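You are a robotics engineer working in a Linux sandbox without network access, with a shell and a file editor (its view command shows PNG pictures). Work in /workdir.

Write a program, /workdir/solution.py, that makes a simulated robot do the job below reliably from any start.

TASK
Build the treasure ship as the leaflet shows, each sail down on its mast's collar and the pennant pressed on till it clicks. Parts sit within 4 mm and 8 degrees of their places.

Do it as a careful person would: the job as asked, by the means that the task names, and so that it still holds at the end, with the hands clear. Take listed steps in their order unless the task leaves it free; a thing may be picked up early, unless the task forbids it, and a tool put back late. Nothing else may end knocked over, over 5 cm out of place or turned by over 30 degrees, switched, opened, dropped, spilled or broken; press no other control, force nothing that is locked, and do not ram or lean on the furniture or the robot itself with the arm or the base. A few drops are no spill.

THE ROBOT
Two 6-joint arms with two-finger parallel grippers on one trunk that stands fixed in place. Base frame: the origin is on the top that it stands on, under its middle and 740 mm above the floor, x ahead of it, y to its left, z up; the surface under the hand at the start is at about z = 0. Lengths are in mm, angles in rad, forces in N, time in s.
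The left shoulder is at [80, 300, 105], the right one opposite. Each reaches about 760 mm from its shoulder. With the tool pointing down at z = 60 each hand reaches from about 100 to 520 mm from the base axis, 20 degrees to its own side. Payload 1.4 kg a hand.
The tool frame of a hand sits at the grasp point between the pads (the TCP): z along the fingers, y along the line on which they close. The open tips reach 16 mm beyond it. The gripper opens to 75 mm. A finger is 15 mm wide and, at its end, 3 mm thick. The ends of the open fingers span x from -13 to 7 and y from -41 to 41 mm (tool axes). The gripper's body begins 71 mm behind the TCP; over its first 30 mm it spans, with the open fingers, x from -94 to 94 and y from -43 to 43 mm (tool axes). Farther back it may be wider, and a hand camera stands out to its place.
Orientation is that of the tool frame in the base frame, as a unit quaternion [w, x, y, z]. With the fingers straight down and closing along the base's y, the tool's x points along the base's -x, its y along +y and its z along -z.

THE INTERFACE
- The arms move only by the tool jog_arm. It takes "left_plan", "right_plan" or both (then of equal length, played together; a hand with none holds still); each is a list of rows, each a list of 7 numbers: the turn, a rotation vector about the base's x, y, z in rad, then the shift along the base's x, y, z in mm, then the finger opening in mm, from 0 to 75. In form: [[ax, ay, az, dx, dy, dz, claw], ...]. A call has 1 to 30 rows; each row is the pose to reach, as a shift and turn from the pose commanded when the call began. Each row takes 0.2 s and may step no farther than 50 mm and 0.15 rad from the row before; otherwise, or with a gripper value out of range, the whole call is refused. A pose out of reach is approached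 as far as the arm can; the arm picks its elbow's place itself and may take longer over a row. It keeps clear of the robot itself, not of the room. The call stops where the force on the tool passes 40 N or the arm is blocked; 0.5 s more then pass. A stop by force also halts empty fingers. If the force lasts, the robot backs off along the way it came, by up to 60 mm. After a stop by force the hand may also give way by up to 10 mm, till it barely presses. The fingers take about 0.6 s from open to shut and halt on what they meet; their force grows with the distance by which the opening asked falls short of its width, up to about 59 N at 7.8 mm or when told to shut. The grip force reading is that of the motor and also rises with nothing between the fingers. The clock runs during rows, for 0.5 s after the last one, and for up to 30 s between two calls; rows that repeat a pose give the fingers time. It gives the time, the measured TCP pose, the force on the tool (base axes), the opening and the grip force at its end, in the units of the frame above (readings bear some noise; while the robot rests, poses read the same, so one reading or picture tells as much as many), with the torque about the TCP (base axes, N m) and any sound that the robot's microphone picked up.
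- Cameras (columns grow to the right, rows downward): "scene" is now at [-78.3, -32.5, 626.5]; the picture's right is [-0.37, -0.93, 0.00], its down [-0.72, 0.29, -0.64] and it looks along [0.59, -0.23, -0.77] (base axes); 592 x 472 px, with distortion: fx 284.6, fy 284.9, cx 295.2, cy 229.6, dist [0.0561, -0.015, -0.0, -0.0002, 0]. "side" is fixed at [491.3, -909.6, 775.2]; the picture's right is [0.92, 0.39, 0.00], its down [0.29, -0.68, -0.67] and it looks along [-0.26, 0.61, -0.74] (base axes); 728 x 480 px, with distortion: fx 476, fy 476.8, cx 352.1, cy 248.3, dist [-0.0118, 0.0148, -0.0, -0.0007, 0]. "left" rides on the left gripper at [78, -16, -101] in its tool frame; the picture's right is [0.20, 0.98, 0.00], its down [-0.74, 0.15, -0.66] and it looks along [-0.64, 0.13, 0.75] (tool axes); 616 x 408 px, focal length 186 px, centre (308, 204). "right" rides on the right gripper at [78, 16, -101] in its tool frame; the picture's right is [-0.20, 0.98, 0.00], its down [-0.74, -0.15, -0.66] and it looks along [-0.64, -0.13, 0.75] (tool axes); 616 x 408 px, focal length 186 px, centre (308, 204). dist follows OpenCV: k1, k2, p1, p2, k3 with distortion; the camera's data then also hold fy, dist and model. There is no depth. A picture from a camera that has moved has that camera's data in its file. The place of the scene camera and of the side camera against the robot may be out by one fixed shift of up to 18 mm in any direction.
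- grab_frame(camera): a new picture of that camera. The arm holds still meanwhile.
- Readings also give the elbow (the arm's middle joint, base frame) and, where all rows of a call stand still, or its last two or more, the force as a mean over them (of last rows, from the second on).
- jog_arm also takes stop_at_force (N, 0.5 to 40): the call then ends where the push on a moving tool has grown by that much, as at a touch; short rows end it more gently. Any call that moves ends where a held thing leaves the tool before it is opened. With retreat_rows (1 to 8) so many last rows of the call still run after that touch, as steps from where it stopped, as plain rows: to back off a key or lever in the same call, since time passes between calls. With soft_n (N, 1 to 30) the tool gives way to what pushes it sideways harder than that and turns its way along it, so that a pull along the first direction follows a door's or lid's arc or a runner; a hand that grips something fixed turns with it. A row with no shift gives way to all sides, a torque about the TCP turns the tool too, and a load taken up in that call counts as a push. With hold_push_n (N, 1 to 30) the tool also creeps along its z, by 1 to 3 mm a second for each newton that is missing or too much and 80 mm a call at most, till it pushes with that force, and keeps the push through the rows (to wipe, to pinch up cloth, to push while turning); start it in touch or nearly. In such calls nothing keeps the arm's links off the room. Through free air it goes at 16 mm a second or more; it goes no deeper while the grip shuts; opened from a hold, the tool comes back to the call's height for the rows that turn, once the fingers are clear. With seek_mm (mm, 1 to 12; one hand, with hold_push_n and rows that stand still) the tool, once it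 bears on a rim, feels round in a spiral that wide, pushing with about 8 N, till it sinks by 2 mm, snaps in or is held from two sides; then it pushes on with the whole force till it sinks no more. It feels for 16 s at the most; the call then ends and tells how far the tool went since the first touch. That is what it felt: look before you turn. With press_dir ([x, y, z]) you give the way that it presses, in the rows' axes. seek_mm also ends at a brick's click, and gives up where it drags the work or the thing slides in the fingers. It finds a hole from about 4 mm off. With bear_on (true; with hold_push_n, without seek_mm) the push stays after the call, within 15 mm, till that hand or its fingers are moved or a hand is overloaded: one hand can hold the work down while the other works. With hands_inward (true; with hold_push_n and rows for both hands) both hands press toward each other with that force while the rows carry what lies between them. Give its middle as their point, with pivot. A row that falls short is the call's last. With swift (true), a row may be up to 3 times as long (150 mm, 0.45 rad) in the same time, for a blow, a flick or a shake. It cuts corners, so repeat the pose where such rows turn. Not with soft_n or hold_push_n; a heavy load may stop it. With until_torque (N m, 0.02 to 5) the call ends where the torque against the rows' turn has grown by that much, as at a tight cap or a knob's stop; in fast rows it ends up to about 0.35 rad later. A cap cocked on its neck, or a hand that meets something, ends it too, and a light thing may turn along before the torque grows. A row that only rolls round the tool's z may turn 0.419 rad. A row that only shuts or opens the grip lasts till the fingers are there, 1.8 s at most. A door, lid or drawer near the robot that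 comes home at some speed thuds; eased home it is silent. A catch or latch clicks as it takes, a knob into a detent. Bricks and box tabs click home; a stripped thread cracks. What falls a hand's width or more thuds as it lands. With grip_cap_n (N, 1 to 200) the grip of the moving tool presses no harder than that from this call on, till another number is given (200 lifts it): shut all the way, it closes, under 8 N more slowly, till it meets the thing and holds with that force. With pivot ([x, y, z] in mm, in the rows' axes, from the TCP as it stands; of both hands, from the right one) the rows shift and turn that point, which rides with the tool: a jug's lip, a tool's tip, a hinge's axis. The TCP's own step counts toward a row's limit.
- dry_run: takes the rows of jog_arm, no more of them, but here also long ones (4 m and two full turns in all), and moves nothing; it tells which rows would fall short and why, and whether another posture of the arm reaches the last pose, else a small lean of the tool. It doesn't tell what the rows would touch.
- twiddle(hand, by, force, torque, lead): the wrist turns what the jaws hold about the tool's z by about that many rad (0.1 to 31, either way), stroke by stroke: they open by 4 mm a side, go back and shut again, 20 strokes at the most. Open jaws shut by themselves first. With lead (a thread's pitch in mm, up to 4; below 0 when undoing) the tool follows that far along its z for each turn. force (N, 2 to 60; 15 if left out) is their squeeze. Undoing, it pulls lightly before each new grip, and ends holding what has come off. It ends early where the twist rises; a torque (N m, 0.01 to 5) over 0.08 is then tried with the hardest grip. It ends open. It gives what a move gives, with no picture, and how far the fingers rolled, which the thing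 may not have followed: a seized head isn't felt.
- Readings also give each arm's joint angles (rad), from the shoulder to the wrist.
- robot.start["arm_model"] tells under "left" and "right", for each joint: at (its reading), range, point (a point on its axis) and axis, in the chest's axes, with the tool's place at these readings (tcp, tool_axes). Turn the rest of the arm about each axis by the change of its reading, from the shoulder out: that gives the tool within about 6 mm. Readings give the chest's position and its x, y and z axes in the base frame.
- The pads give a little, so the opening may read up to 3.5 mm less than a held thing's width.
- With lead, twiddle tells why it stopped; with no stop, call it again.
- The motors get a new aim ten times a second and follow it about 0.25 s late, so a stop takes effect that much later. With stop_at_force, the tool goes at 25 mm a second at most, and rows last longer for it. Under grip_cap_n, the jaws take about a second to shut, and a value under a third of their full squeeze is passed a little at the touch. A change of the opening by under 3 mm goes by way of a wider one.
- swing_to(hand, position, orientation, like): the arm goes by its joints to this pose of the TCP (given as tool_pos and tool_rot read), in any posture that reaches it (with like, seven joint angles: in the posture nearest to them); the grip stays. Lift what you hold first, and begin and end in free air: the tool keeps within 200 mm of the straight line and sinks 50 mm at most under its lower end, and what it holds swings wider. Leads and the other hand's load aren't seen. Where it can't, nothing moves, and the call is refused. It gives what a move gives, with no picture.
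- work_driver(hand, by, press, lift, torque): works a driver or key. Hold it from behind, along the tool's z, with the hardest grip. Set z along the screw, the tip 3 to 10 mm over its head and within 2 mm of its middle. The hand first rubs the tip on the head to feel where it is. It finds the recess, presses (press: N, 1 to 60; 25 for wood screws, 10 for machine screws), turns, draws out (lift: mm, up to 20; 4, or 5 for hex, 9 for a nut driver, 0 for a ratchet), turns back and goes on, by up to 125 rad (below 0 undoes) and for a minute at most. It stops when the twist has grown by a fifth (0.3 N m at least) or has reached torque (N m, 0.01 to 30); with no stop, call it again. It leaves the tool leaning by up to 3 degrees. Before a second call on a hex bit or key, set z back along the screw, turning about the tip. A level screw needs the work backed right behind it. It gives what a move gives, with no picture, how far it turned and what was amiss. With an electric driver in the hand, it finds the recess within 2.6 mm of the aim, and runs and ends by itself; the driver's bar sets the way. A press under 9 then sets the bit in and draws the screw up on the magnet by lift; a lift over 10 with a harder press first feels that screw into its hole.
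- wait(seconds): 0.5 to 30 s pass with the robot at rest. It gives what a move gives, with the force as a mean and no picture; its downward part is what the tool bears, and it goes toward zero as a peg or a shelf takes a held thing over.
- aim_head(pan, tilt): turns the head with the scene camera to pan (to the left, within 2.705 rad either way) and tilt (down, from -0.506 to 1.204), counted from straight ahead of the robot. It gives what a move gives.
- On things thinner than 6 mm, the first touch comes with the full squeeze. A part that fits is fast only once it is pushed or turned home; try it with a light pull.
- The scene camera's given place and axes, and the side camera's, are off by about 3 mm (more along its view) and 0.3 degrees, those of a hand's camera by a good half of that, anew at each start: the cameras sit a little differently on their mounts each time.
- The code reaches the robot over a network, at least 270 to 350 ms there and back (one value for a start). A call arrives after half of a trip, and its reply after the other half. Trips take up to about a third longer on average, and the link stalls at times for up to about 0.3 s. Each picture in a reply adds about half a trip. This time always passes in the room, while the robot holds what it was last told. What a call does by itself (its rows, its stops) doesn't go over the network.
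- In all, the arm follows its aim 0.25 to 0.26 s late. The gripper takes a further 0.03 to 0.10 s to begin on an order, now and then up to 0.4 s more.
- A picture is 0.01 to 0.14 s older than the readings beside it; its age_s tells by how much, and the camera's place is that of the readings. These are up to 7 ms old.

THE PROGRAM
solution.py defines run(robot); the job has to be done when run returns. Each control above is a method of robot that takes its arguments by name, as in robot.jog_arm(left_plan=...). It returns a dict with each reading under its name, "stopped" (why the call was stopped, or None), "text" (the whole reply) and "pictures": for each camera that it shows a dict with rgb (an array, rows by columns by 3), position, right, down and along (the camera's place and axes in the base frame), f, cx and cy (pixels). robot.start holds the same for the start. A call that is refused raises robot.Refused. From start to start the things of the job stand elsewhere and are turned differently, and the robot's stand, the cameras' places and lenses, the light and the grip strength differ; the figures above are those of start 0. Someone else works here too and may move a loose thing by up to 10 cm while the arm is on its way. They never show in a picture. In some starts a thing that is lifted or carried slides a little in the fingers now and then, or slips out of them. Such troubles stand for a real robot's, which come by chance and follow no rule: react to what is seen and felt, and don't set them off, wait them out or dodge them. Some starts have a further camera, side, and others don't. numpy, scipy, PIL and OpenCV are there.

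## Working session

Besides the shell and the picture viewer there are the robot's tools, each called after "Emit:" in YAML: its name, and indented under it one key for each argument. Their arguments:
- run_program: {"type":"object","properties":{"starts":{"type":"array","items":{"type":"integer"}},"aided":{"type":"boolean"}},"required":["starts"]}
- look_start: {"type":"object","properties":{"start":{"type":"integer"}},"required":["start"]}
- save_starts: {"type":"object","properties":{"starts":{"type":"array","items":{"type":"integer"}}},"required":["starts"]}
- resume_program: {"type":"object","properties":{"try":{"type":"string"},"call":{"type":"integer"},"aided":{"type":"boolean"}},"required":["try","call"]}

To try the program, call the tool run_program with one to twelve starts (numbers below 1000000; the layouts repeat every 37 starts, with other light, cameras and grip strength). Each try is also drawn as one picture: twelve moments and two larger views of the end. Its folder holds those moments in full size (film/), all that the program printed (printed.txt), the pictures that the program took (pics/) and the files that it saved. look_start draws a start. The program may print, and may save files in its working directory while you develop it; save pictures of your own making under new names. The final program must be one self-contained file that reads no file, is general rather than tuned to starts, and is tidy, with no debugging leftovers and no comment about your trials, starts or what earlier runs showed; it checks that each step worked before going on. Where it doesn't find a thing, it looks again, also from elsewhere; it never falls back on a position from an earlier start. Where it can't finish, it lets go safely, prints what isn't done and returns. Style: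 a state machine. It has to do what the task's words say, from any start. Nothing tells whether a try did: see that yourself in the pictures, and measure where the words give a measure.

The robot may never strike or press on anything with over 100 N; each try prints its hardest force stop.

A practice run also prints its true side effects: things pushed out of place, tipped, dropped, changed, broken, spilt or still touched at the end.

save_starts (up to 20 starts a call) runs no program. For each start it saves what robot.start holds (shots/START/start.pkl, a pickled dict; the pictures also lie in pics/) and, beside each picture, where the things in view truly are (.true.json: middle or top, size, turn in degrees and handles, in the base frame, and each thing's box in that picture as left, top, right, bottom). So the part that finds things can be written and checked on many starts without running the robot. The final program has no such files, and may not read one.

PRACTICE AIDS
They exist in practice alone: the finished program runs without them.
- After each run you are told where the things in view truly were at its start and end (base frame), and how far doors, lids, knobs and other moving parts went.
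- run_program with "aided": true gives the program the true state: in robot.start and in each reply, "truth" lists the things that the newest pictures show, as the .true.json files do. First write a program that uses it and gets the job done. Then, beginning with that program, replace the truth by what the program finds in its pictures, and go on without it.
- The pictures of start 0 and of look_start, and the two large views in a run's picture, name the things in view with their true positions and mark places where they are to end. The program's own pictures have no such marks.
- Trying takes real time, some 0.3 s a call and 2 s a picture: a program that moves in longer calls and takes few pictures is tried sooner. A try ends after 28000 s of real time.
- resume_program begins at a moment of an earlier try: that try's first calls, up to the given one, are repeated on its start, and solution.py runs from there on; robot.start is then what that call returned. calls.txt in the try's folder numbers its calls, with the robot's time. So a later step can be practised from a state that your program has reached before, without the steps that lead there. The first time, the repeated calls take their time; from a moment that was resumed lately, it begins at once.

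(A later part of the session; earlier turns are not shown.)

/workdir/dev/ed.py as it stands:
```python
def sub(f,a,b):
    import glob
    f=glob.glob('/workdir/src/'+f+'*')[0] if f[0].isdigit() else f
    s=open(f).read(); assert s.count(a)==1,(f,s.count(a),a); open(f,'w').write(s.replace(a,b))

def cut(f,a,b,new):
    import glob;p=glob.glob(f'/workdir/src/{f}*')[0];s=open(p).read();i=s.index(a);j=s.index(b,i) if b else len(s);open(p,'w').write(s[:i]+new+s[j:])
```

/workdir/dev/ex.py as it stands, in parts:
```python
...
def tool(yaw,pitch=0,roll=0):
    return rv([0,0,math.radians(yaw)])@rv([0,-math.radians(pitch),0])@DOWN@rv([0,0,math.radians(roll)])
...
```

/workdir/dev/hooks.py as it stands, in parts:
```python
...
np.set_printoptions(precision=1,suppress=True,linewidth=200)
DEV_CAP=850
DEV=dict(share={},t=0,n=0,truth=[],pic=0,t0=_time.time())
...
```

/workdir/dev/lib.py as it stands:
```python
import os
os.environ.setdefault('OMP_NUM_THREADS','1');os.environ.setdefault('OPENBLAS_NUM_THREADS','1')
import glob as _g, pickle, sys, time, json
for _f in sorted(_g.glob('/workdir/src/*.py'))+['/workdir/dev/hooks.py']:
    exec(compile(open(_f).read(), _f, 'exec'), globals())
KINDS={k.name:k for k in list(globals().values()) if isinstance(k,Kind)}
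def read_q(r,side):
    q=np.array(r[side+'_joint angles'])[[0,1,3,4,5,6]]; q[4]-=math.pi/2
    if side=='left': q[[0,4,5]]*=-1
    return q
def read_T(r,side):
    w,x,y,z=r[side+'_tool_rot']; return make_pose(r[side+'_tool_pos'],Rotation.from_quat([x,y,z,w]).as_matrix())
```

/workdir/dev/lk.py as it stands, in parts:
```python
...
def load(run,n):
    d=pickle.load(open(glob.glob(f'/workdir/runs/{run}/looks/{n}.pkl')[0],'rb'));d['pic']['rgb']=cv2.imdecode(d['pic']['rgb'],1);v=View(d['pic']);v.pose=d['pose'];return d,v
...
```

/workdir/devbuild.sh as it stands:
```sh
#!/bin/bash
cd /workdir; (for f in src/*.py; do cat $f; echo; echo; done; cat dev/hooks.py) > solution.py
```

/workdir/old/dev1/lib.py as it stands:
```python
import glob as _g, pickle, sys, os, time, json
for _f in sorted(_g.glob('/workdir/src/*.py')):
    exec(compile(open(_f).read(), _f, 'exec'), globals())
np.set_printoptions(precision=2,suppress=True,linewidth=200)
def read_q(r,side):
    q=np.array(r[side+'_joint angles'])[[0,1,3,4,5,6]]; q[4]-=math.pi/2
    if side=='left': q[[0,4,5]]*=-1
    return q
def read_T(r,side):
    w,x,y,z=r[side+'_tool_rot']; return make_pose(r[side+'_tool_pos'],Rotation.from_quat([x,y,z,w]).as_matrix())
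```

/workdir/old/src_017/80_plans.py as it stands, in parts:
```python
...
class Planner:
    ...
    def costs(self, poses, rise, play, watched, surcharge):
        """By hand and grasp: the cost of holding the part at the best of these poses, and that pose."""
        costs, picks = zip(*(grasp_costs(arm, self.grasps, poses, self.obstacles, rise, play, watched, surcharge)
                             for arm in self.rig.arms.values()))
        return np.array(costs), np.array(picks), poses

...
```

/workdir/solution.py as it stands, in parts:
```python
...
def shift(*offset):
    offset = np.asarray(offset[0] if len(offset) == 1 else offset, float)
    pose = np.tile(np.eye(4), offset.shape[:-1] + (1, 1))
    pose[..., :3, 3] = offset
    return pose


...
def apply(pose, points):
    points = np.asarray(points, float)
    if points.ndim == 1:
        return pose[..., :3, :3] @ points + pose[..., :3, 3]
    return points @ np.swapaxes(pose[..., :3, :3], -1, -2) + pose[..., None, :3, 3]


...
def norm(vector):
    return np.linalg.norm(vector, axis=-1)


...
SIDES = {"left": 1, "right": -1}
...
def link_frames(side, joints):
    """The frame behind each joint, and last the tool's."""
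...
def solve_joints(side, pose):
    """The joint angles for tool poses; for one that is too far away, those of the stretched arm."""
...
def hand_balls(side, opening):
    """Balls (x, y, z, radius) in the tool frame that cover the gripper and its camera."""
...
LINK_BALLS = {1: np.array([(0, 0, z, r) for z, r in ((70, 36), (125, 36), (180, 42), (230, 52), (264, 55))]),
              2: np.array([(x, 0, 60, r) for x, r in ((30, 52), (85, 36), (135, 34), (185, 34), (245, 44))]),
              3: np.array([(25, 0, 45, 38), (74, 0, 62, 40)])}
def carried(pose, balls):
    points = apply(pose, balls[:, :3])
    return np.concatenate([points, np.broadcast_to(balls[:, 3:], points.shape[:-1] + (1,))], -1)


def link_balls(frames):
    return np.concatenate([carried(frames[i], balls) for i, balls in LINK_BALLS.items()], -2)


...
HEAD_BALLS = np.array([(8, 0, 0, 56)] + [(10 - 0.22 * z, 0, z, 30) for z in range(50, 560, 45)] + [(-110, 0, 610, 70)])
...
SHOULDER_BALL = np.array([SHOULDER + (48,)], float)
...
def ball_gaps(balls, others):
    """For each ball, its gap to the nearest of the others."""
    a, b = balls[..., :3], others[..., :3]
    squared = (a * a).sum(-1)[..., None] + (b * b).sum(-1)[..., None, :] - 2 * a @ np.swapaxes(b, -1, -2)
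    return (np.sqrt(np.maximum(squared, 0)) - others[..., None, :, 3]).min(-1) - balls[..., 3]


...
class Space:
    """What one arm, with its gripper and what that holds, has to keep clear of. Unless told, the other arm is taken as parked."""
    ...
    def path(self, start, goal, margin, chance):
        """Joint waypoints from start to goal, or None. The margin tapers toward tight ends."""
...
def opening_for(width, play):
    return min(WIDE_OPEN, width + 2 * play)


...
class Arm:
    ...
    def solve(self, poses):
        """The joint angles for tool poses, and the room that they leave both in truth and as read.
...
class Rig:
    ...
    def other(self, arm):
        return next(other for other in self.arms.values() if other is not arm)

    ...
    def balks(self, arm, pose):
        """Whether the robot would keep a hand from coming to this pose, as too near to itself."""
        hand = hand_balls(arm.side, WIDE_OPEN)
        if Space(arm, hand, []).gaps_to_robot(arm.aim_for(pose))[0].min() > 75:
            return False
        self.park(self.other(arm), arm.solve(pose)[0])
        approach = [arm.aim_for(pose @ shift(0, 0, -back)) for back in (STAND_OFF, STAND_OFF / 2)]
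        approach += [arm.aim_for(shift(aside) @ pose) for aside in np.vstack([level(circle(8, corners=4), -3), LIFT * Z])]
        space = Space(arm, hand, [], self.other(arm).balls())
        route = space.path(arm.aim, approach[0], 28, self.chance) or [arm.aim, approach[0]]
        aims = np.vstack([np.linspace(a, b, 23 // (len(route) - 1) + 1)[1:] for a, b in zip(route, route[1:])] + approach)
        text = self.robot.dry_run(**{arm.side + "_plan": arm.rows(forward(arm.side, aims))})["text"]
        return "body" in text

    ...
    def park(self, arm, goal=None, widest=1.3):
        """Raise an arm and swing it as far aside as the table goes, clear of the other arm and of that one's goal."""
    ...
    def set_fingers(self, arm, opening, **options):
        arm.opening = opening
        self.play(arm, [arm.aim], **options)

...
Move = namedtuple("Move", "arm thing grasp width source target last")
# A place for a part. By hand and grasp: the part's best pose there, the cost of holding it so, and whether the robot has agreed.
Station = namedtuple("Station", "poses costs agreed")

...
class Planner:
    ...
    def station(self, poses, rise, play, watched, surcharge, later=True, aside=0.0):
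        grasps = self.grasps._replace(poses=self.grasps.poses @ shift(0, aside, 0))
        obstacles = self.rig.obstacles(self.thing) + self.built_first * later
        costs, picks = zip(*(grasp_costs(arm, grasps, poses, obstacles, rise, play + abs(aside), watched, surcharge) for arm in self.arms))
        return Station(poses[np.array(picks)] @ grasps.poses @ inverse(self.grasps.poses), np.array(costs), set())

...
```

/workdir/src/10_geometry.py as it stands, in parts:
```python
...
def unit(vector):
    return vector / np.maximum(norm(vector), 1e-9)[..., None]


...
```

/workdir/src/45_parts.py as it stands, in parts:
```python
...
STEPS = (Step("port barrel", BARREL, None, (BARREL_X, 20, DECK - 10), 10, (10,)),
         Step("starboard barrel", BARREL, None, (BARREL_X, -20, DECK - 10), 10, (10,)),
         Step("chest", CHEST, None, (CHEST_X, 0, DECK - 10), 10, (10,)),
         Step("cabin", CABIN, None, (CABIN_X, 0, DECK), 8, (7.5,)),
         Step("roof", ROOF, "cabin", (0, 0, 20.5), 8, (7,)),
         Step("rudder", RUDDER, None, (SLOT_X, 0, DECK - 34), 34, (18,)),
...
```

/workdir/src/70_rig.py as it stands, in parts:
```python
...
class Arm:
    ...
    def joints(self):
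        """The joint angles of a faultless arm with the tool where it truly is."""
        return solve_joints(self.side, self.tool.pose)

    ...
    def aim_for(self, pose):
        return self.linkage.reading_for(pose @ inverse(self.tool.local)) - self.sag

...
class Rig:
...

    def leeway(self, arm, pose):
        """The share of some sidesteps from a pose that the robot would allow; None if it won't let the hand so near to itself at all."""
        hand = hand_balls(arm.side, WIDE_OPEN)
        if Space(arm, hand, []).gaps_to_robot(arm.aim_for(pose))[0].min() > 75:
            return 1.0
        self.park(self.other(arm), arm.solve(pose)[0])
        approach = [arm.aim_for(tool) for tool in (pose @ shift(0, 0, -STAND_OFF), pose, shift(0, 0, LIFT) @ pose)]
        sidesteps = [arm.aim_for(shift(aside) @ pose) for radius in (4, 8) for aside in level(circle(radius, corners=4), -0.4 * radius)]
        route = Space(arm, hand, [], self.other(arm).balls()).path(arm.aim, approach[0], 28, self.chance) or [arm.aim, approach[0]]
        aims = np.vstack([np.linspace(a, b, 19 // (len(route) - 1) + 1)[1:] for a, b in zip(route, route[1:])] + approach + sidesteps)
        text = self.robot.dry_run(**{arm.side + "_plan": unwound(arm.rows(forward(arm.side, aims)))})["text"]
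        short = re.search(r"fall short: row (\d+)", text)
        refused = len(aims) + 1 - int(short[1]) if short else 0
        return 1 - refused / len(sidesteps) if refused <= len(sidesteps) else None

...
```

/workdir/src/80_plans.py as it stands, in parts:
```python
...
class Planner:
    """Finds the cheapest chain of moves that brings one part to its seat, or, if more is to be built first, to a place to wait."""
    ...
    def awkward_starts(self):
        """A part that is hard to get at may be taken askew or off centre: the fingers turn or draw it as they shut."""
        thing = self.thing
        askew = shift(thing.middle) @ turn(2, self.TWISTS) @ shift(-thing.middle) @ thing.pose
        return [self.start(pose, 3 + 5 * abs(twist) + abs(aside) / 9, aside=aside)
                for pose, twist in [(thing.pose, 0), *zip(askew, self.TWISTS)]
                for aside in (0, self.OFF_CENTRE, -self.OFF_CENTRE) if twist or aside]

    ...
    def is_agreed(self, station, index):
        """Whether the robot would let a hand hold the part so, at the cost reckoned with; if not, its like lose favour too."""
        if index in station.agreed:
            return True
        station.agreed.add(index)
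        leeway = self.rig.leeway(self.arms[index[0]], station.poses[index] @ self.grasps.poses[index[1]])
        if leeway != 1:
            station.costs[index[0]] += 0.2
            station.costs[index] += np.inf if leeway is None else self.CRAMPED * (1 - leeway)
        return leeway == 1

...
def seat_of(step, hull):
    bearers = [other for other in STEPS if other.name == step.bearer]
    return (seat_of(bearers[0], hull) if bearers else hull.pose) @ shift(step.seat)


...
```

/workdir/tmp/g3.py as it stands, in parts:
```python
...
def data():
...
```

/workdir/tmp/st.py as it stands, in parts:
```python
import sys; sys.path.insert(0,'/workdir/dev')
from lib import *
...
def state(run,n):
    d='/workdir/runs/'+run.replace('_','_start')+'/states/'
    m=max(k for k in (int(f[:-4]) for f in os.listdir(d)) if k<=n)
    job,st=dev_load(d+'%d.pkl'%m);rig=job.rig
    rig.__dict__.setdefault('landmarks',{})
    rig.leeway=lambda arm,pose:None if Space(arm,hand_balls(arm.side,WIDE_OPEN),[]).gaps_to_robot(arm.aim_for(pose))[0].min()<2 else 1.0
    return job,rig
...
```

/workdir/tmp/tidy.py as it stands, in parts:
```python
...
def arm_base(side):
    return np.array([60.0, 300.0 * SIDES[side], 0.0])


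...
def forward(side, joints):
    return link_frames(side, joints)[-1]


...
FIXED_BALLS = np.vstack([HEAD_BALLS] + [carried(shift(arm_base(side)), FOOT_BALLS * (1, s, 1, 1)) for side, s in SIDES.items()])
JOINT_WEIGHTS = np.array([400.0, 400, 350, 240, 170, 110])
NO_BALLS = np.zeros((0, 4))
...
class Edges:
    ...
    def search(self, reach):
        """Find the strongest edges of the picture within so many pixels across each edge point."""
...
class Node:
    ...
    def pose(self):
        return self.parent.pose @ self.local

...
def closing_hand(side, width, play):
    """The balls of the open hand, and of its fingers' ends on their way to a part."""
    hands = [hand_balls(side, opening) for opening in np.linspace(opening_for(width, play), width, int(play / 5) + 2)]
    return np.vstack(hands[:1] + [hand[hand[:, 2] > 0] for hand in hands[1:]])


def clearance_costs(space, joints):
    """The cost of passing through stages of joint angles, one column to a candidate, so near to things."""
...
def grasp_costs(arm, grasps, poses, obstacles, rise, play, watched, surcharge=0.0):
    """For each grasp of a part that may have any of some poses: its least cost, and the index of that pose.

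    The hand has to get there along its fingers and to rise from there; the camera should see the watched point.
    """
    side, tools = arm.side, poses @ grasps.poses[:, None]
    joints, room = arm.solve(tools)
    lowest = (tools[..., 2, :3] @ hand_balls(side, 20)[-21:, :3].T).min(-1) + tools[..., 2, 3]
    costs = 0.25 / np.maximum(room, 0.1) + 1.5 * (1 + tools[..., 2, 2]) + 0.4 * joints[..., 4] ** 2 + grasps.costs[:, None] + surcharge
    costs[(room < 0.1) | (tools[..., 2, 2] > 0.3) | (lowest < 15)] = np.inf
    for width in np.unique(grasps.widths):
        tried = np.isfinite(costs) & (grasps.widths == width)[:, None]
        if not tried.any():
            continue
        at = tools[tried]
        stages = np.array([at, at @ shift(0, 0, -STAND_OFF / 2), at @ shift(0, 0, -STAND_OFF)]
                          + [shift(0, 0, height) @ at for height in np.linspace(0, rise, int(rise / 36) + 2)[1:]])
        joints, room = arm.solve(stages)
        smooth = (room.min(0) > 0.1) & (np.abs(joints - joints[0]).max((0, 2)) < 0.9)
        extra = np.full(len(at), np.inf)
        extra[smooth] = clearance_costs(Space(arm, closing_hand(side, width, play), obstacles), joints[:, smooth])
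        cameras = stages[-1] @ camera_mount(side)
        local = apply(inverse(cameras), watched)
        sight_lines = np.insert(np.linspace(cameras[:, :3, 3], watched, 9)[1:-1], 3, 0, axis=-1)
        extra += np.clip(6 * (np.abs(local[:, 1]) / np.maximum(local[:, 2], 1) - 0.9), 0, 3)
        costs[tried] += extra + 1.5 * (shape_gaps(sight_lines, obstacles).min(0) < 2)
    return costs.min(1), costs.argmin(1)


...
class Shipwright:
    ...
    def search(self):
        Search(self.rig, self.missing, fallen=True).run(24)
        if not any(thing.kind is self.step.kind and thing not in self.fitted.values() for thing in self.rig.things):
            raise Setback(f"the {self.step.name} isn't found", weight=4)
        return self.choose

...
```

```bash
cd /workdir && cat > tmp/e.py <<'EOF'
import sys; sys.path.insert(0,'/workdir/dev')
from ed import *
cut('70','    def leeway(self','        if Space(arm, hand, []).gaps_to_robot','''    def leeway(self, arm, pose, opening):
        """The share of some sidesteps from a pose that the robot would allow; None if it won't let the hand so near to itself at all.

        A dry run goes by the fingers as they stand, so they are set first.
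        """
        hand = hand_balls(arm.side, opening)
''')
sub('70','''        self.park(self.other(arm), arm.solve(pose)[0])
        approach''','''        self.park(self.other(arm), arm.solve(pose)[0])
        if opening > arm.opening:
            self.park(arm)
        if opening != arm.opening:
            self.set_fingers(arm, opening)
        approach''')
sub('80','''# A place for a part. By hand and grasp: the part's best pose there, the cost of holding it so, and whether the robot has agreed.
Station = namedtuple("Station", "poses costs agreed")''','''# A place for a part, and the fingers' play there. By hand and grasp: its best pose, the cost of holding it so, and whether the robot has agreed.
Station = namedtuple("Station", "play poses costs agreed")''')
sub('80','''        return Station(poses[np.array(picks)]''','''        return Station(play + abs(aside), poses[np.array(picks)]''')
sub('80','''        leeway = self.rig.leeway(self.arms[index[0]], station.poses[index] @ self.grasps.poses[index[1]])
        if leeway != 1:
            station.costs[index[0]] += 0.2
''','''        hand, grasp = index
        opening = opening_for(self.grasps.widths[grasp], station.play)
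        leeway = self.rig.leeway(self.arms[hand], station.poses[index] @ self.grasps.poses[grasp], opening)
        if leeway != 1:
            station.costs[hand] += 0.2
''')
sub('/workdir/tmp/st.py','lambda arm,pose:','lambda arm,pose,o:')
EOF
python tmp/e.py; grep -n "\.opening\b" src/*.py | cut -c1-170; ./devbuild.sh; sed -i 's/^DEV_CAP=850/DEV_CAP=170/' solution.py
```

```text
src/70_rig.py:81:        self.command, self.opening = forward(side, self.aim), min(self.width, WIDE_OPEN)
src/70_rig.py:112:        return [np.r_[np.roll(difference(pose, self.command), 3), self.opening].tolist() for pose in poses]
src/70_rig.py:119:        return np.vstack([hand_balls(self.side, max(self.opening, self.width)), load])
src/70_rig.py:270:        if opening > arm.opening:
src/70_rig.py:272:        if opening != arm.opening:
src/70_rig.py:327:        arm.opening = opening
src/85_handling.py:23:    opening = arm.opening = opening_for(move.width, PLAY_TO_TAKE + norm(apply(move.source, thing.shape.middle) - thing.middle))
```

Emit:
run_program:
  starts: [161,198]
  aided: true

```text
start 161: the program ran to its end; ended at 499 s after 310 calls; force stops 0; side effects: none; picture: runs/033_start161/film.png
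truly, at the start (base frame, mm): ship hull middle [232.0, 23.0, 29.0], turned -117.0 degrees; short mast middle [425.0, -198.0, 81.0], turned -89.0 degrees; small sail middle [315.0, -468.0, 37.0], turned 77.0 degrees; tall mast middle [427.0, -268.0, 108.0], turned -89.0 degrees; large sail middle [347.0, -232.0, 58.0], turned -89.0 degrees; short mast middle [428.0, -338.0, 81.0], turned -89.0 degrees; small sail middle [57.0, -111.0, 37.0], turned 26.0 degrees; ship cabin middle [388.0, -51.0, 14.0], turned 129.0 degrees; cabin roof middle [157.0, 404.0, 13.0], turned -178.0 degrees; treasure chest middle [388.0, 51.0, 15.0], turned 51.0 degrees; barrel middle [63.0, 177.0, 15.0], turned -159.0 degrees; barrel middle [305.0, 265.0, 23.0], turned -127.0 degrees; rudder middle [395.0, 383.0, 36.0], turned -90.0 degrees; masthead pennant middle [307.0, -195.0, 21.0], turned -114.0 degrees; ship rigging tray middle [342.0, -269.0, 13.0], turned -89.0 degrees; ship cargo tray middle [325.0, 325.0, 12.0], turned -90.0 degrees
truly, at the end (base frame, mm): ship hull middle [232.0, 23.0, 29.0], turned -117.0 degrees; short mast middle [425.0, -198.0, 81.0], turned -89.0 degrees; small sail middle [315.0, -468.0, 37.0], turned 77.0 degrees; tall mast middle [427.0, -268.0, 108.0], turned -89.0 degrees; large sail middle [347.0, -232.0, 58.0], turned -89.0 degrees; short mast middle [428.0, -338.0, 81.0], turned -89.0 degrees; small sail middle [57.0, -111.0, 37.0], turned 26.0 degrees; ship cabin middle [388.0, -51.0, 14.0], turned 129.0 degrees; cabin roof middle [157.0, 404.0, 13.0], turned -178.0 degrees; treasure chest middle [388.0, 51.0, 15.0], turned 51.0 degrees; barrel middle [63.0, 177.0, 15.0], turned -159.0 degrees; barrel middle [225.0, -35.0, 45.0], turned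 -80.0 degrees; rudder middle [395.0, 383.0, 36.0], turned -90.0 degrees; masthead pennant middle [307.0, -195.0, 21.0], turned -114.0 degrees; ship cargo tray middle [325.0, 325.0, 12.0], turned -90.0 degrees
cut off: cap

start 198: the program ran to its end; ended at 517 s after 294 calls; force stops 0; side effects: none; picture: runs/033_start198/film.png
truly, at the start (base frame, mm): ship hull middle [232.0, 23.0, 29.0], turned -117.0 degrees; short mast middle [425.0, -198.0, 81.0], turned -89.0 degrees; small sail middle [315.0, -468.0, 37.0], turned 77.0 degrees; tall mast middle [427.0, -268.0, 108.0], turned -89.0 degrees; large sail middle [347.0, -232.0, 58.0], turned -89.0 degrees; short mast middle [428.0, -338.0, 81.0], turned -89.0 degrees; small sail middle [57.0, -111.0, 37.0], turned 26.0 degrees; ship cabin middle [388.0, -51.0, 14.0], turned 129.0 degrees; cabin roof middle [157.0, 404.0, 13.0], turned -178.0 degrees; treasure chest middle [388.0, 51.0, 15.0], turned 51.0 degrees; barrel middle [63.0, 177.0, 15.0], turned -159.0 degrees; barrel middle [305.0, 265.0, 23.0], turned -127.0 degrees; rudder middle [395.0, 383.0, 36.0], turned -90.0 degrees; masthead pennant middle [307.0, -195.0, 21.0], turned -114.0 degrees; ship rigging tray middle [342.0, -269.0, 13.0], turned -89.0 degrees; ship cargo tray middle [325.0, 325.0, 12.0], turned -90.0 degrees
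truly, at the end (base frame, mm): ship hull middle [232.0, 23.0, 29.0], turned -117.0 degrees; short mast middle [425.0, -198.0, 81.0], turned -89.0 degrees; small sail middle [315.0, -468.0, 37.0], turned 77.0 degrees; tall mast middle [427.0, -268.0, 108.0], turned -89.0 degrees; large sail middle [347.0, -232.0, 58.0], turned -89.0 degrees; short mast middle [428.0, -338.0, 81.0], turned -89.0 degrees; small sail middle [57.0, -111.0, 37.0], turned 26.0 degrees; ship cabin middle [388.0, -51.0, 14.0], turned 129.0 degrees; cabin roof middle [157.0, 404.0, 13.0], turned -178.0 degrees; treasure chest middle [388.0, 51.0, 15.0], turned 51.0 degrees; barrel middle [63.0, 177.0, 15.0], turned -159.0 degrees; barrel middle [225.0, -35.0, 45.0], turned -49.0 degrees; rudder middle [395.0, 383.0, 36.0], turned -90.0 degrees; masthead pennant middle [307.0, -195.0, 21.0], turned -114.0 degrees; ship cargo tray middle [325.0, 325.0, 12.0], turned -90.0 degrees; ship rigging tray middle [342.0, -269.0, 13.0], turned -89.0 degrees
cut off: cap
```

```bash
cd /workdir && for s in 161 198; do grep -E "chain|move|SETBACK|out of reach|grasp" runs/033_start$s/log.txt | cut -c1-170 | tail -14;  grep -h "would fall" runs/033_start$s/log.txt | sed -E 's/.*TEXT (.).*\(row ([0-9]+):.*short by ([0-9]+).*/\1\2:\3/' | tr '\n' ' ' | cut -c1-900; done
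```

```text
63/240 chain 6.96 1
63/240 ===== move barrel left w 20 at [-1.5  0.  32. ] [ 0.  0. -1.] pitch [0, 0] from [308. 264.   8.] LAST [228. -35.  30.] 33
74/278 grasp [-0.2  0.2 -0.2] 18.8 20
l21:35 l21:35 l21:37 r21:34 l21:38 r21:34 r21:41 r21:41 l21:14 l21:14 r21:47 r21:47 r21:35 l21:41 r21:35 l21:41 l21:43 l21:43 l21:34 r21:36 l21:34 r21:36 l21:21 l21:21 r21:31 r21:31 l21:33 l21:33 r21:39 r21:39 r21:31 l21:34 r21:31 l21:34 r21:32 l21:40 r21:32 l21:40 r21:42 r21:42 l21:36 l21:36 l21:3 r21:36 l22:34 r21:36 l21:27 r21:47 l21:27 r21:47 l21:35 l21:35 r21:31 r21:31 l21:35 l21:33 l21:35 l21:33 r21:34 l21:37 r21:34 l21:35 r21:36 l21:37 l21:29 l21:37 l21:35 r21:36 l21:37 l21:29 r21:41 r21:34 l21:37 r20:41 l21:37 r21:35 r21:41 r21:34 l21:37 r20:39 l21:37 r21:35 l21:11 l21:17 r21:41 l21:11 r20:40 r21:45 l21:17 r21:41 r21:44 r20:40 r21:45 r21:44 l21:17 l21:16 l21:17 r21:33 l21:42 l21:16 r21:47 r21:30 r21:47 r21:33 l21:42 l21:41 r21:47 r21:30 r21:47 l21:41 r21:33 l21:41 r21:36 r21:33 l21:42 l21:41 r21:36 l21:42 l21:43 l21:43 l21:43 l21:43 l21:43 l21:43 l21:43 l21:43 l21:34 l21:15 r21:3
64/247 chain 6.96 1
64/247 ===== move barrel left w 20 at [-1.5  0.  32. ] [ 0.  0. -1.] pitch [0, 0] from [309. 262.   8.] LAST [228. -37.  30.] 33
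75/285 grasp [-0.4  0.  -0.3] 18.9 20
l21:38 l21:38 l21:39 r21:41 l21:39 r21:41 r21:36 r21:36 l21:17 r21:47 l21:16 r21:47 l21:43 l21:43 r21:35 r21:35 l21:46 l21:46 l21:36 r21:38 l21:36 r21:38 l21:26 r21:39 l21:26 r21:39 l21:35 l21:35 r21:33 r21:33 r21:31 l21:37 r21:31 l21:37 r21:42 l21:42 r21:42 l21:42 r21:32 l21:38 r21:32 l21:38 l22:32 l22:32 r21:47 r21:47 l21:34 r21:37 l21:34 r21:37 l21:38 r19:10 l21:38 r19:10 l21:37 l21:36 l21:37 l21:36 l21:40 l21:40 r21:34 l21:38 l21:38 l21:39 r21:36 l21:40 r21:34 l21:38 l21:38 r21:36 r20:41 r21:42 l21:40 l21:40 r9:38 r21:35 r21:42 l21:40 l21:40 r21:35 r21:45 l21:11 l22:34 r20:41 r21:47 r21:45 r21:36 l21:12 l22:35 r20:41 r21:47 r21:36 r20:40 r20:40 l21:43 l21:15 l21:43 l21:18 r21:47 l21:43 r21:48 l21:16 l21:43 l21:18 r21:33 r21:47 r21:48 r21:38 r21:33 l21:43 r21:38 l21:43 l21:43 r21:34 l21:43 r21:36 r21:34 r21:36 l21:46 l21:46 l21:50 l21:46 l21:46 l21:50 l21:50 l21:46 l21:50 l21:46 l21:4
```

```bash
cd /workdir && cp old/solution_029.py solution.py && cat > tmp/g4.py <<'EOF'
from g3 import *
from scipy.optimize import least_squares
np.set_printoptions(precision=1,suppress=True,linewidth=200)
D,F,c=data()
P=np.array([shift(-B)@p for s,p,_ in D]);S=np.array([SIDES[s] for s,_,_ in D])
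# drop samples explained by pole / upper arm
keep=[]
for s,p,_ in D:
    fr=link_frames(s,solve_joints(s,p));h=np.vstack([carried(p,hand_balls(s,75)),link_balls(fr)[5:]]);hand=carried(p,hand_balls(s,75))
    ua=np.vstack([carried(fr[0],SHOULDER_BALL),carried(fr[1],LINK_BALLS[1])])
    keep.append(ball_gaps(h,HEAD_BALLS).min()>40 and ball_gaps(hand,ua).min()>35)
keep=np.array(keep);P=P[keep];S=S[keep];print(keep.sum())
def sdf(p,b):
    q=np.abs(p-(b[0],0,b[1]))-np.abs(b[2:5]);return norm(np.maximum(q,0))+np.minimum(q.max(-1),0)
def gaps(x):
    b=x[:5];sp=x[5:].reshape(-1,4);out=[]
    for sg in (1,-1): out.append(sdf(apply(P,sp[:,:3]*(1,sg,1)),b)-sp[:,3])
    return np.minimum(*out)
best=None
for seed in range(8):
    rng=np.random.default_rng(seed)
    x=np.r_[0,30,36,100,30,np.array([(0,40,12,10),(-10,45,-15,18),(-40,50,-45,22),(0,50,-45,15),(-44,40,-76,40),(86,0,-112,30)])[:].ravel()]+rng.normal(0,6,29)*(seed>0)
    if seed%2: x[2:5]-=25;x[8::4]+=25
    for fs in (8,3,1.5): r=least_squares(lambda x:gaps(x).min(1),x,loss='cauchy',f_scale=fs,max_nfev=60);x=r.x
    print(seed,round(r.cost),x[:5],(np.abs(r.fun)<2).mean().round(2))
    if best is None or r.cost<best.cost: best=r
x=best.x;print(x[:5]);print(np.c_[x[5:].reshape(-1,4),np.bincount(gaps(x).argmin(1),minlength=6)]);print(np.percentile(best.fun,[1,5,25,50,75,95]))
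EOF
cd tmp; python g4.py
```

```text
340
0 425 [-0.9 47.1 12.9 79.4 -0. ] 0.62
1 425 [ 0.4 46.6 11.4 79.3 -0. ] 0.58
2 472 [ 0.8 47.  14.1 82.  -0. ] 0.56
3 497 [ 1.1 46.8 10.2 78.1  0. ] 0.52
4 433 [ 0.4 47.2 11.6 79.2  0. ] 0.57
5 452 [ 0.1 46.6 10.4 78.2  0. ] 0.56
6 435 [-0.  46.6 11.  78.6 -0. ] 0.59
7 543 [-0.7 48.2 12.1 78.6  0. ] 0.53
[-0.9 47.1 12.9 79.4 -0. ]
[[  -1.7   35.7    4.9   44.   106. ]
 [ -20.    38.7  -14.3   43.1   50. ]
 [ -39.6   46.2  -38.9   44.2   29. ]
 [  -0.6   49.5  -50.8   44.6   67. ]
 [ -65.7   37.   -71.2   63.1   62. ]
 [  82.2   17.3 -108.4   50.    26. ]]
[-19.3  -6.5  -1.6   0.    1.4   4.8]
```

```bash
cd /workdir && sed -n 84,101p src/20_arm.py; cat > tmp/g5.py <<'EOF'
from g3 import *
from scipy.optimize import least_squares
np.set_printoptions(precision=1,suppress=True,linewidth=200)
D,F,c=data();D=[(s,p,75) for s,p,_ in D]
for side,poses,t in pickle.load(open('/workdir/runs/032_start11/guard.pkl','rb')):
    m=re.search(r'\(row (\d+): ([^;(]*).*?short by ([\d.]+)',t)
    if m and int(m[1])>11 and 'body' in m[2]:
        i=int(m[1])-11;D.append((side,shift(unit(poses[i-1,:3,3]-poses[i,:3,3])*float(m[3]))@poses[i],20))
H=np.array([carried(p,hand_balls(s,o)) for s,p,o in D]);FR=[link_frames(s,solve_joints(s,p)) for s,p,o in D]
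L=np.array([link_balls(f)[5:] for f in FR]);UA=np.array([np.vstack([carried(f[0],SHOULDER_BALL),carried(f[1],LINK_BALLS[1])]) for f in FR])
hb=hand_balls('left',75);grp=np.where(hb[:,2]>0,0,np.where(hb[:,2]>-60,1,np.where(hb[:,0]<20,2,3)))
ua=ball_gaps(H,UA).min(1)
def seg(p,a,b):
    a,b=np.array(a,float),np.array(b,float);t=np.clip((p[...,:3]-a)@(b-a)/((b-a)@(b-a)),0,1);return norm(p[...,:3]-a-t[...,None]*(b-a))-p[...,3]
def gaps(x,simple):
    e=np.r_[0,x[3:6]][grp]*(not simple)
    foot=seg(H,B+(0,-x[0],x[1]),B+(0,x[0],x[1]))-x[2]-e
    pole=lambda b:ball_gaps(b,HEAD_BALLS)
    return np.c_[foot.min(1),(pole(H)-e).min(1)-x[6],pole(L[:,:5]).min(1)-x[7],pole(L[:,5:]).min(1)-x[8],ua-x[9]]
for simple in (0,1):
    x=np.array([70,47,45,0,0,0,20,15,15,10.])
    for fs in (8,4,2.5): r=least_squares(lambda x:gaps(x,simple).min(1),x,loss='cauchy',f_scale=fs,max_nfev=60);x=r.x
    k=gaps(x,simple).argmin(1);print(x)
    for j in range(5):
        if (k==j).any(): print(j,(k==j).sum(),np.percentile(r.fun[k==j],[2,10,25,50,75,90,98]))
EOF
cd tmp; python g5.py
```

```text
def finger_section(z):
    return np.interp(z, FINGER[:, 0], FINGER[:, 1]), np.interp(z, FINGER[:, 0], FINGER[:, 3])


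def finger_balls():
    """One finger as balls (x, z, radius) that touch the plane of its pad."""
    for z in (14.4, 9.5, 3, -5, -15, -27, -41, -55):
        edge, thickness = finger_section(z)
        for x in np.linspace(edge + thickness / 2, FINGER_EDGE - thickness / 2, 3 if z > 5 else 4):
            yield x, z, thickness / 2


FINGER_BALLS = np.array(list(finger_balls()) + [(-80, -57, 12)])
PALM_BALLS = np.array([(x, y, -76, 17) for x in (-80, -56, -31, -6) for y in (-30, 0, 30)]
                      + [(-44, 0, z, 32) for z in (-110, -140, -170)] + [(-82, 0, -98, 16)])


[ 69.5  41.4  46.8   0.9  -3.2 -12.2   5.    0.7 -16.5  -1.7]
0 683 [-10.   -4.9  -1.9  -0.    1.7   3.8   7.7]
1 24 [-7.  -3.3 -1.4  0.   4.8  6.6  7.2]
2 11 [-12.7 -10.9  -6.    0.3   6.6  12.6  12.8]
3 1 [0. 0. 0. 0. 0. 0. 0.]
4 349 [-11.4  -7.3  -4.    0.5   6.4   9.8  12. ]
[ 70.1  41.   46.8   0.    0.    0.   -7.5 -27.9  15.1  -0.9]
0 695 [-17.8  -9.2  -3.   -0.2   1.5   3.6   7. ]
1 18 [-7.2 -2.3 -0.5  3.9  9.2 15.6 28.4]
3 14 [-29.  -18.2  -5.8  -1.1   1.7   3.4   8.8]
4 341 [-12.2  -8.1  -4.5   0.5   5.7   8.9  11.3]
```

```bash
cd /workdir && cat tmp/st.py | head -14; ls runs/033_start161/states runs/033_start198/states | tr '\n' ' '; cat > tmp/e.py <<'EOF'
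import sys; sys.path.insert(0,'/workdir/dev')
from ed import *
sub('42','''JOINT_WEIGHTS =''','''# The robot's own guard keeps the hands well away from the plates that the arms stand on.
GUARDED_BALLS = np.array([(*arm_base(side) + (0, y, 41), 47) for side in SIDES for y in np.linspace(-70, 70, 9)])
JOINT_WEIGHTS =''')
sub('60','''        costs[tried] += extra + 1.5 *''','''        extra += (np.maximum(14 - ball_gaps(carried(stages, hand), GUARDED_BALLS).min((0, 2)), 0) / 5) ** 2
        costs[tried] += extra + 1.5 *''')
sub('60','''        extra = np.full(len(at), np.inf)
        extra[smooth] = clearance_costs(Space(arm, closing_hand(side, width, play), obstacles), joints[:, smooth])''','''        extra, hand = np.full(len(at), np.inf), closing_hand(side, width, play)
        extra[smooth] = clearance_costs(Space(arm, hand, obstacles), joints[:, smooth])''')
EOF
python tmp/e.py; cat > tmp/g6.py <<'EOF'
from st import *
def gg(arm,pose,o): 
    return min(ball_gaps(carried(forward(arm.side,arm.aim_for(p)),hand_balls(arm.side,o)),GUARDED_BALLS).min() for p in (pose,shift(0,0,18)@pose,shift(0,0,35)@pose,pose@shift(0,0,-25)))
for run,name in (('033_161','starboard barrel'),('033_198','starboard barrel'),('027_78','pennant')):
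    n=max(int(f[:-4]) for f in os.listdir('/workdir/runs/'+run.replace('_','_start')+'/states'))
    if name=='pennant': n=505
    job,rig=state(run,n);s=[s for s in STEPS if s.name==name][0]
    th=[t for t in rig.things if t.kind is s.kind and t.parent is World][0];t=time.process_time()
    p=Planner(rig,th,s,seat_of(s,job.hull),[]);print(run,time.process_time()-t)
    for st in p.starts+p.awkward_starts()[:2]:
      for i in np.argsort(st.costs.ravel())[:10 if st is p.starts[0] else 4:2]:
        h,g=np.unravel_index(i,st.costs.shape);tool=st.poses[h,g]@p.grasps.poses[g]
        print(p.arms[h].side,st.play,round(st.costs[h,g],1),tool[:3,3].round(),tool[:3,2].round(2),round(gg(p.arms[h],tool,opening_for(p.grasps.widths[g],st.play)),1))
EOF
cd tmp; python g6.py
```

```text
import sys; sys.path.insert(0,'/workdir/dev')
from lib import *
import glob
os.chdir('/workdir/tmp')
def state(run,n):
    d='/workdir/runs/'+run.replace('_','_start')+'/states/'
    m=max(k for k in (int(f[:-4]) for f in os.listdir(d)) if k<=n)
    job,st=dev_load(d+'%d.pkl'%m);rig=job.rig
    rig.__dict__.setdefault('landmarks',{})
    rig.leeway=lambda arm,pose,o:None if Space(arm,hand_balls(arm.side,WIDE_OPEN),[]).gaps_to_robot(arm.aim_for(pose))[0].min()<2 else 1.0
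    return job,rig
def why(run,n,name):
    job,rig=state(run,n);s=[s for s in STEPS if s.name==name][0]
    print(run,name,{k:(a.linkage.errors[:6]/DEG).round(1) for k,a in rig.arms.items()})
runs/033_start161/states: 0.pkl 63.pkl 77.pkl 90.pkl 91.pkl  runs/033_start198/states: 0.pkl 100.pkl 101.pkl 64.pkl 78.pkl 033_161 3.987534193
left 9.0 7.5 [ 68. 169.  34.] [-0.1  0.3 -1. ] 2.4
left 9.0 8.4 [ 68. 169.  28.] [-0.1  0.3 -1. ] 2.5
left 9.0 8.6 [ 69. 166.  25.] [-0.1  0.5 -0.9] 2.7
right 9.0 8.9 [ 69. 163.  28.] [-0.2  0.7 -0.7] -17.2
left 9.0 10.1 [ 71. 167.  31.] [-0.2  0.4 -0.9] -1.8
left 27.0 17.1 [ 86. 171.  26.] [-0.1  0.5 -0.9] 15.2
left 27.0 18.1 [ 84. 169.  28.] [ 0.   0.3 -1. ] 9.9
right 27.0 16.5 [ 87. 168.  22.] [-0.2  0.7 -0.7] 1.4
left 27.0 16.9 [ 50. 164.  28.] [-0.1  0.3 -1. ] 1.8
033_198 3.129030867000001
left 9.0 6.4 [ 67. 167.  34.] [-0.1  0.2 -1. ] 1.8
left 9.0 7.1 [ 67. 167.  28.] [-0.1  0.2 -1. ] 2.0
left 9.0 7.5 [ 68. 164.  26.] [-0.1  0.5 -0.9] 2.0
right 9.0 8.2 [ 69. 161.  28.] [-0.2  0.7 -0.7] -18.0
left 9.0 8.7 [ 70. 165.  32.] [-0.2  0.4 -0.9] -2.7
left 27.0 16.0 [ 86. 169.  26.] [-0.1  0.5 -0.9] 15.0
left 27.0 16.7 [ 84. 167.  28.] [ 0.   0.3 -1. ] 9.9
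right 27.0 15.4 [ 86. 166.  22.] [-0.2  0.7 -0.7] 0.0
left 27.0 15.8 [ 50. 162.  27.] [-0.1  0.2 -1. ] 1.3
027_78 0.49342505099999556
left 9.0 18.5 [ 133. -238.   21.] [-0.3 -0.7 -0.7] -5.3
right 9.0 inf [ 142. -258.    8.] [-0.5 -0.2  0.9] 2.4
right 9.0 inf [ 145. -257.   14.] [-0.8 -0.3  0.5] 4.2
right 9.0 inf [ 145. -257.   21.] [-0.9 -0.4 -0. ] 6.2
right 9.0 inf [ 141. -258.   27.] [-0.8 -0.3 -0.5] 4.7
left 27.0 26.4 [ 149. -245.   21.] [-0.3 -0.7 -0.7] -5.3
right 27.0 inf [ 148. -275.    7.] [-0.5 -0.2  0.9] 6.4
left 27.0 inf [ 148. -248.   17.] [-0.4 -0.9 -0. ] -3.7
left 27.0 inf [ 147. -251.   27.] [-0.1 -0.2 -1. ] -1.6
```

```bash
cd /workdir; ls; diff -r src old/src_029; wc -l solution.py; cmp solution.py old/solution_029.py
```

```text
build.py
dev
devbuild.sh
lg
lk2
old
pics
runs
shots
solution.py
src
start0
tmp
diff -r src/10_geometry.py old/src_029/10_geometry.py
6d5
< import re
diff -r src/42_space.py old/src_029/42_space.py
10,11d9
< # The robot's own guard keeps the hands well away from the plates that the arms stand on.
< GUARDED_BALLS = np.array([(*arm_base(side) + (0, y, 41), 47) for side in SIDES for y in np.linspace(-70, 70, 9)])
diff -r src/60_grasps.py old/src_029/60_grasps.py
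69,70c69,70
<         extra, hand = np.full(len(at), np.inf), closing_hand(side, width, play)
<         extra[smooth] = clearance_costs(Space(arm, hand, obstacles), joints[:, smooth])
---
>         extra = np.full(len(at), np.inf)
>         extra[smooth] = clearance_costs(Space(arm, closing_hand(side, width, play), obstacles), joints[:, smooth])
75d74
<         extra += (np.maximum(14 - ball_gaps(carried(stages, hand), GUARDED_BALLS).min((0, 2)), 0) / 5) ** 2
diff -r src/70_rig.py old/src_029/70_rig.py
132,140d131
< def unwound(rows):
<     """Rows whose turn goes on past half a circle instead of jumping to the other way round."""
<     rows = np.array(rows)
<     for before, turned in zip(rows[:, :3], rows[1:, :3]):
<         if before @ turned < -4:
<             turned -= 2 * math.pi * unit(turned)
<     return rows.tolist()
< 
< 
261,266c252,254
<     def leeway(self, arm, pose, opening):
<         """The share of some sidesteps from a pose that the robot would allow; None if it won't let the hand so near to itself at all.
< 
<         A dry run goes by the fingers as they stand, so they are set first.
<         """
<         hand = hand_balls(arm.side, opening)
---
>     def balks(self, arm, pose):
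>         """Whether the robot would keep a hand from coming to this pose, as too near to itself."""
>         hand = hand_balls(arm.side, WIDE_OPEN)
268c256
<             return 1.0
---
>             return False
270,281c258,264
<         if opening > arm.opening:
<             self.park(arm)
<         if opening != arm.opening:
<             self.set_fingers(arm, opening)
<         approach = [arm.aim_for(tool) for tool in (pose @ shift(0, 0, -STAND_OFF), pose, shift(0, 0, LIFT) @ pose)]
<         sidesteps = [arm.aim_for(shift(aside) @ pose) for radius in (4, 8) for aside in level(circle(radius, corners=4), -0.4 * radius)]
<         route = Space(arm, hand, [], self.other(arm).balls()).path(arm.aim, approach[0], 28, self.chance) or [arm.aim, approach[0]]
<         aims = np.vstack([np.linspace(a, b, 19 // (len(route) - 1) + 1)[1:] for a, b in zip(route, route[1:])] + approach + sidesteps)
<         text = self.robot.dry_run(**{arm.side + "_plan": unwound(arm.rows(forward(arm.side, aims)))})["text"]
<         short = re.search(r"fall short: row (\d+)", text)
<         refused = len(aims) + 1 - int(short[1]) if short else 0
<         return 1 - refused / len(sidesteps) if refused <= len(sidesteps) else None
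---
>         approach = [arm.aim_for(pose @ shift(0, 0, -back)) for back in (STAND_OFF, STAND_OFF / 2)]
>         approach += [arm.aim_for(shift(aside) @ pose) for aside in np.vstack([level(circle(8, corners=4), -3), LIFT * Z])]
>         space = Space(arm, hand, [], self.other(arm).balls())
>         route = space.path(arm.aim, approach[0], 28, self.chance) or [arm.aim, approach[0]]
>         aims = np.vstack([np.linspace(a, b, 23 // (len(route) - 1) + 1)[1:] for a, b in zip(route, route[1:])] + approach)
>         text = self.robot.dry_run(**{arm.side + "_plan": arm.rows(forward(arm.side, aims))})["text"]
>         return "body" in text
diff -r src/80_plans.py old/src_029/80_plans.py
7,8c7,8
< # A place for a part, and the fingers' play there. By hand and grasp: its best pose, the cost of holding it so, and whether the robot has agreed.
< Station = namedtuple("Station", "play poses costs agreed")
---
> # A place for a part. By hand and grasp: the part's best pose there, the cost of holding it so, and whether the robot has agreed.
> Station = namedtuple("Station", "poses costs agreed")
55c55
<     PER_MOVE, GOOD_ENOUGH, AWKWARD, CRAMPED = 3.0, 14.0, 7.5, 12.0
---
>     PER_MOVE, GOOD_ENOUGH, AWKWARD = 3.0, 14.0, 7.5
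70c70
<         return Station(play + abs(aside), poses[np.array(picks)] @ grasps.poses @ inverse(self.grasps.poses), np.array(costs), set())
---
>         return Station(poses[np.array(picks)] @ grasps.poses @ inverse(self.grasps.poses), np.array(costs), set())
108,110c108,112
<         """Whether the robot would let a hand hold the part so, at the cost reckoned with; if not, its like lose favour too."""
<         if index in station.agreed:
<             return True
---
>         """Whether the robot would let a hand hold the part so; if not, that is struck out, and its like lose favour."""
>         if index not in station.agreed and self.rig.balks(self.arms[index[0]], station.poses[index] @ self.grasps.poses[index[1]]):
>             station.costs[index[0]] += 0.2
>             station.costs[index] = np.inf
>             return False
112,118c114
<         hand, grasp = index
<         opening = opening_for(self.grasps.widths[grasp], station.play)
<         leeway = self.rig.leeway(self.arms[hand], station.poses[index] @ self.grasps.poses[grasp], opening)
<         if leeway != 1:
<             station.costs[hand] += 0.2
<             station.costs[index] += np.inf if leeway is None else self.CRAMPED * (1 - leeway)
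<         return leeway == 1
---
>         return True
2634 solution.py
```

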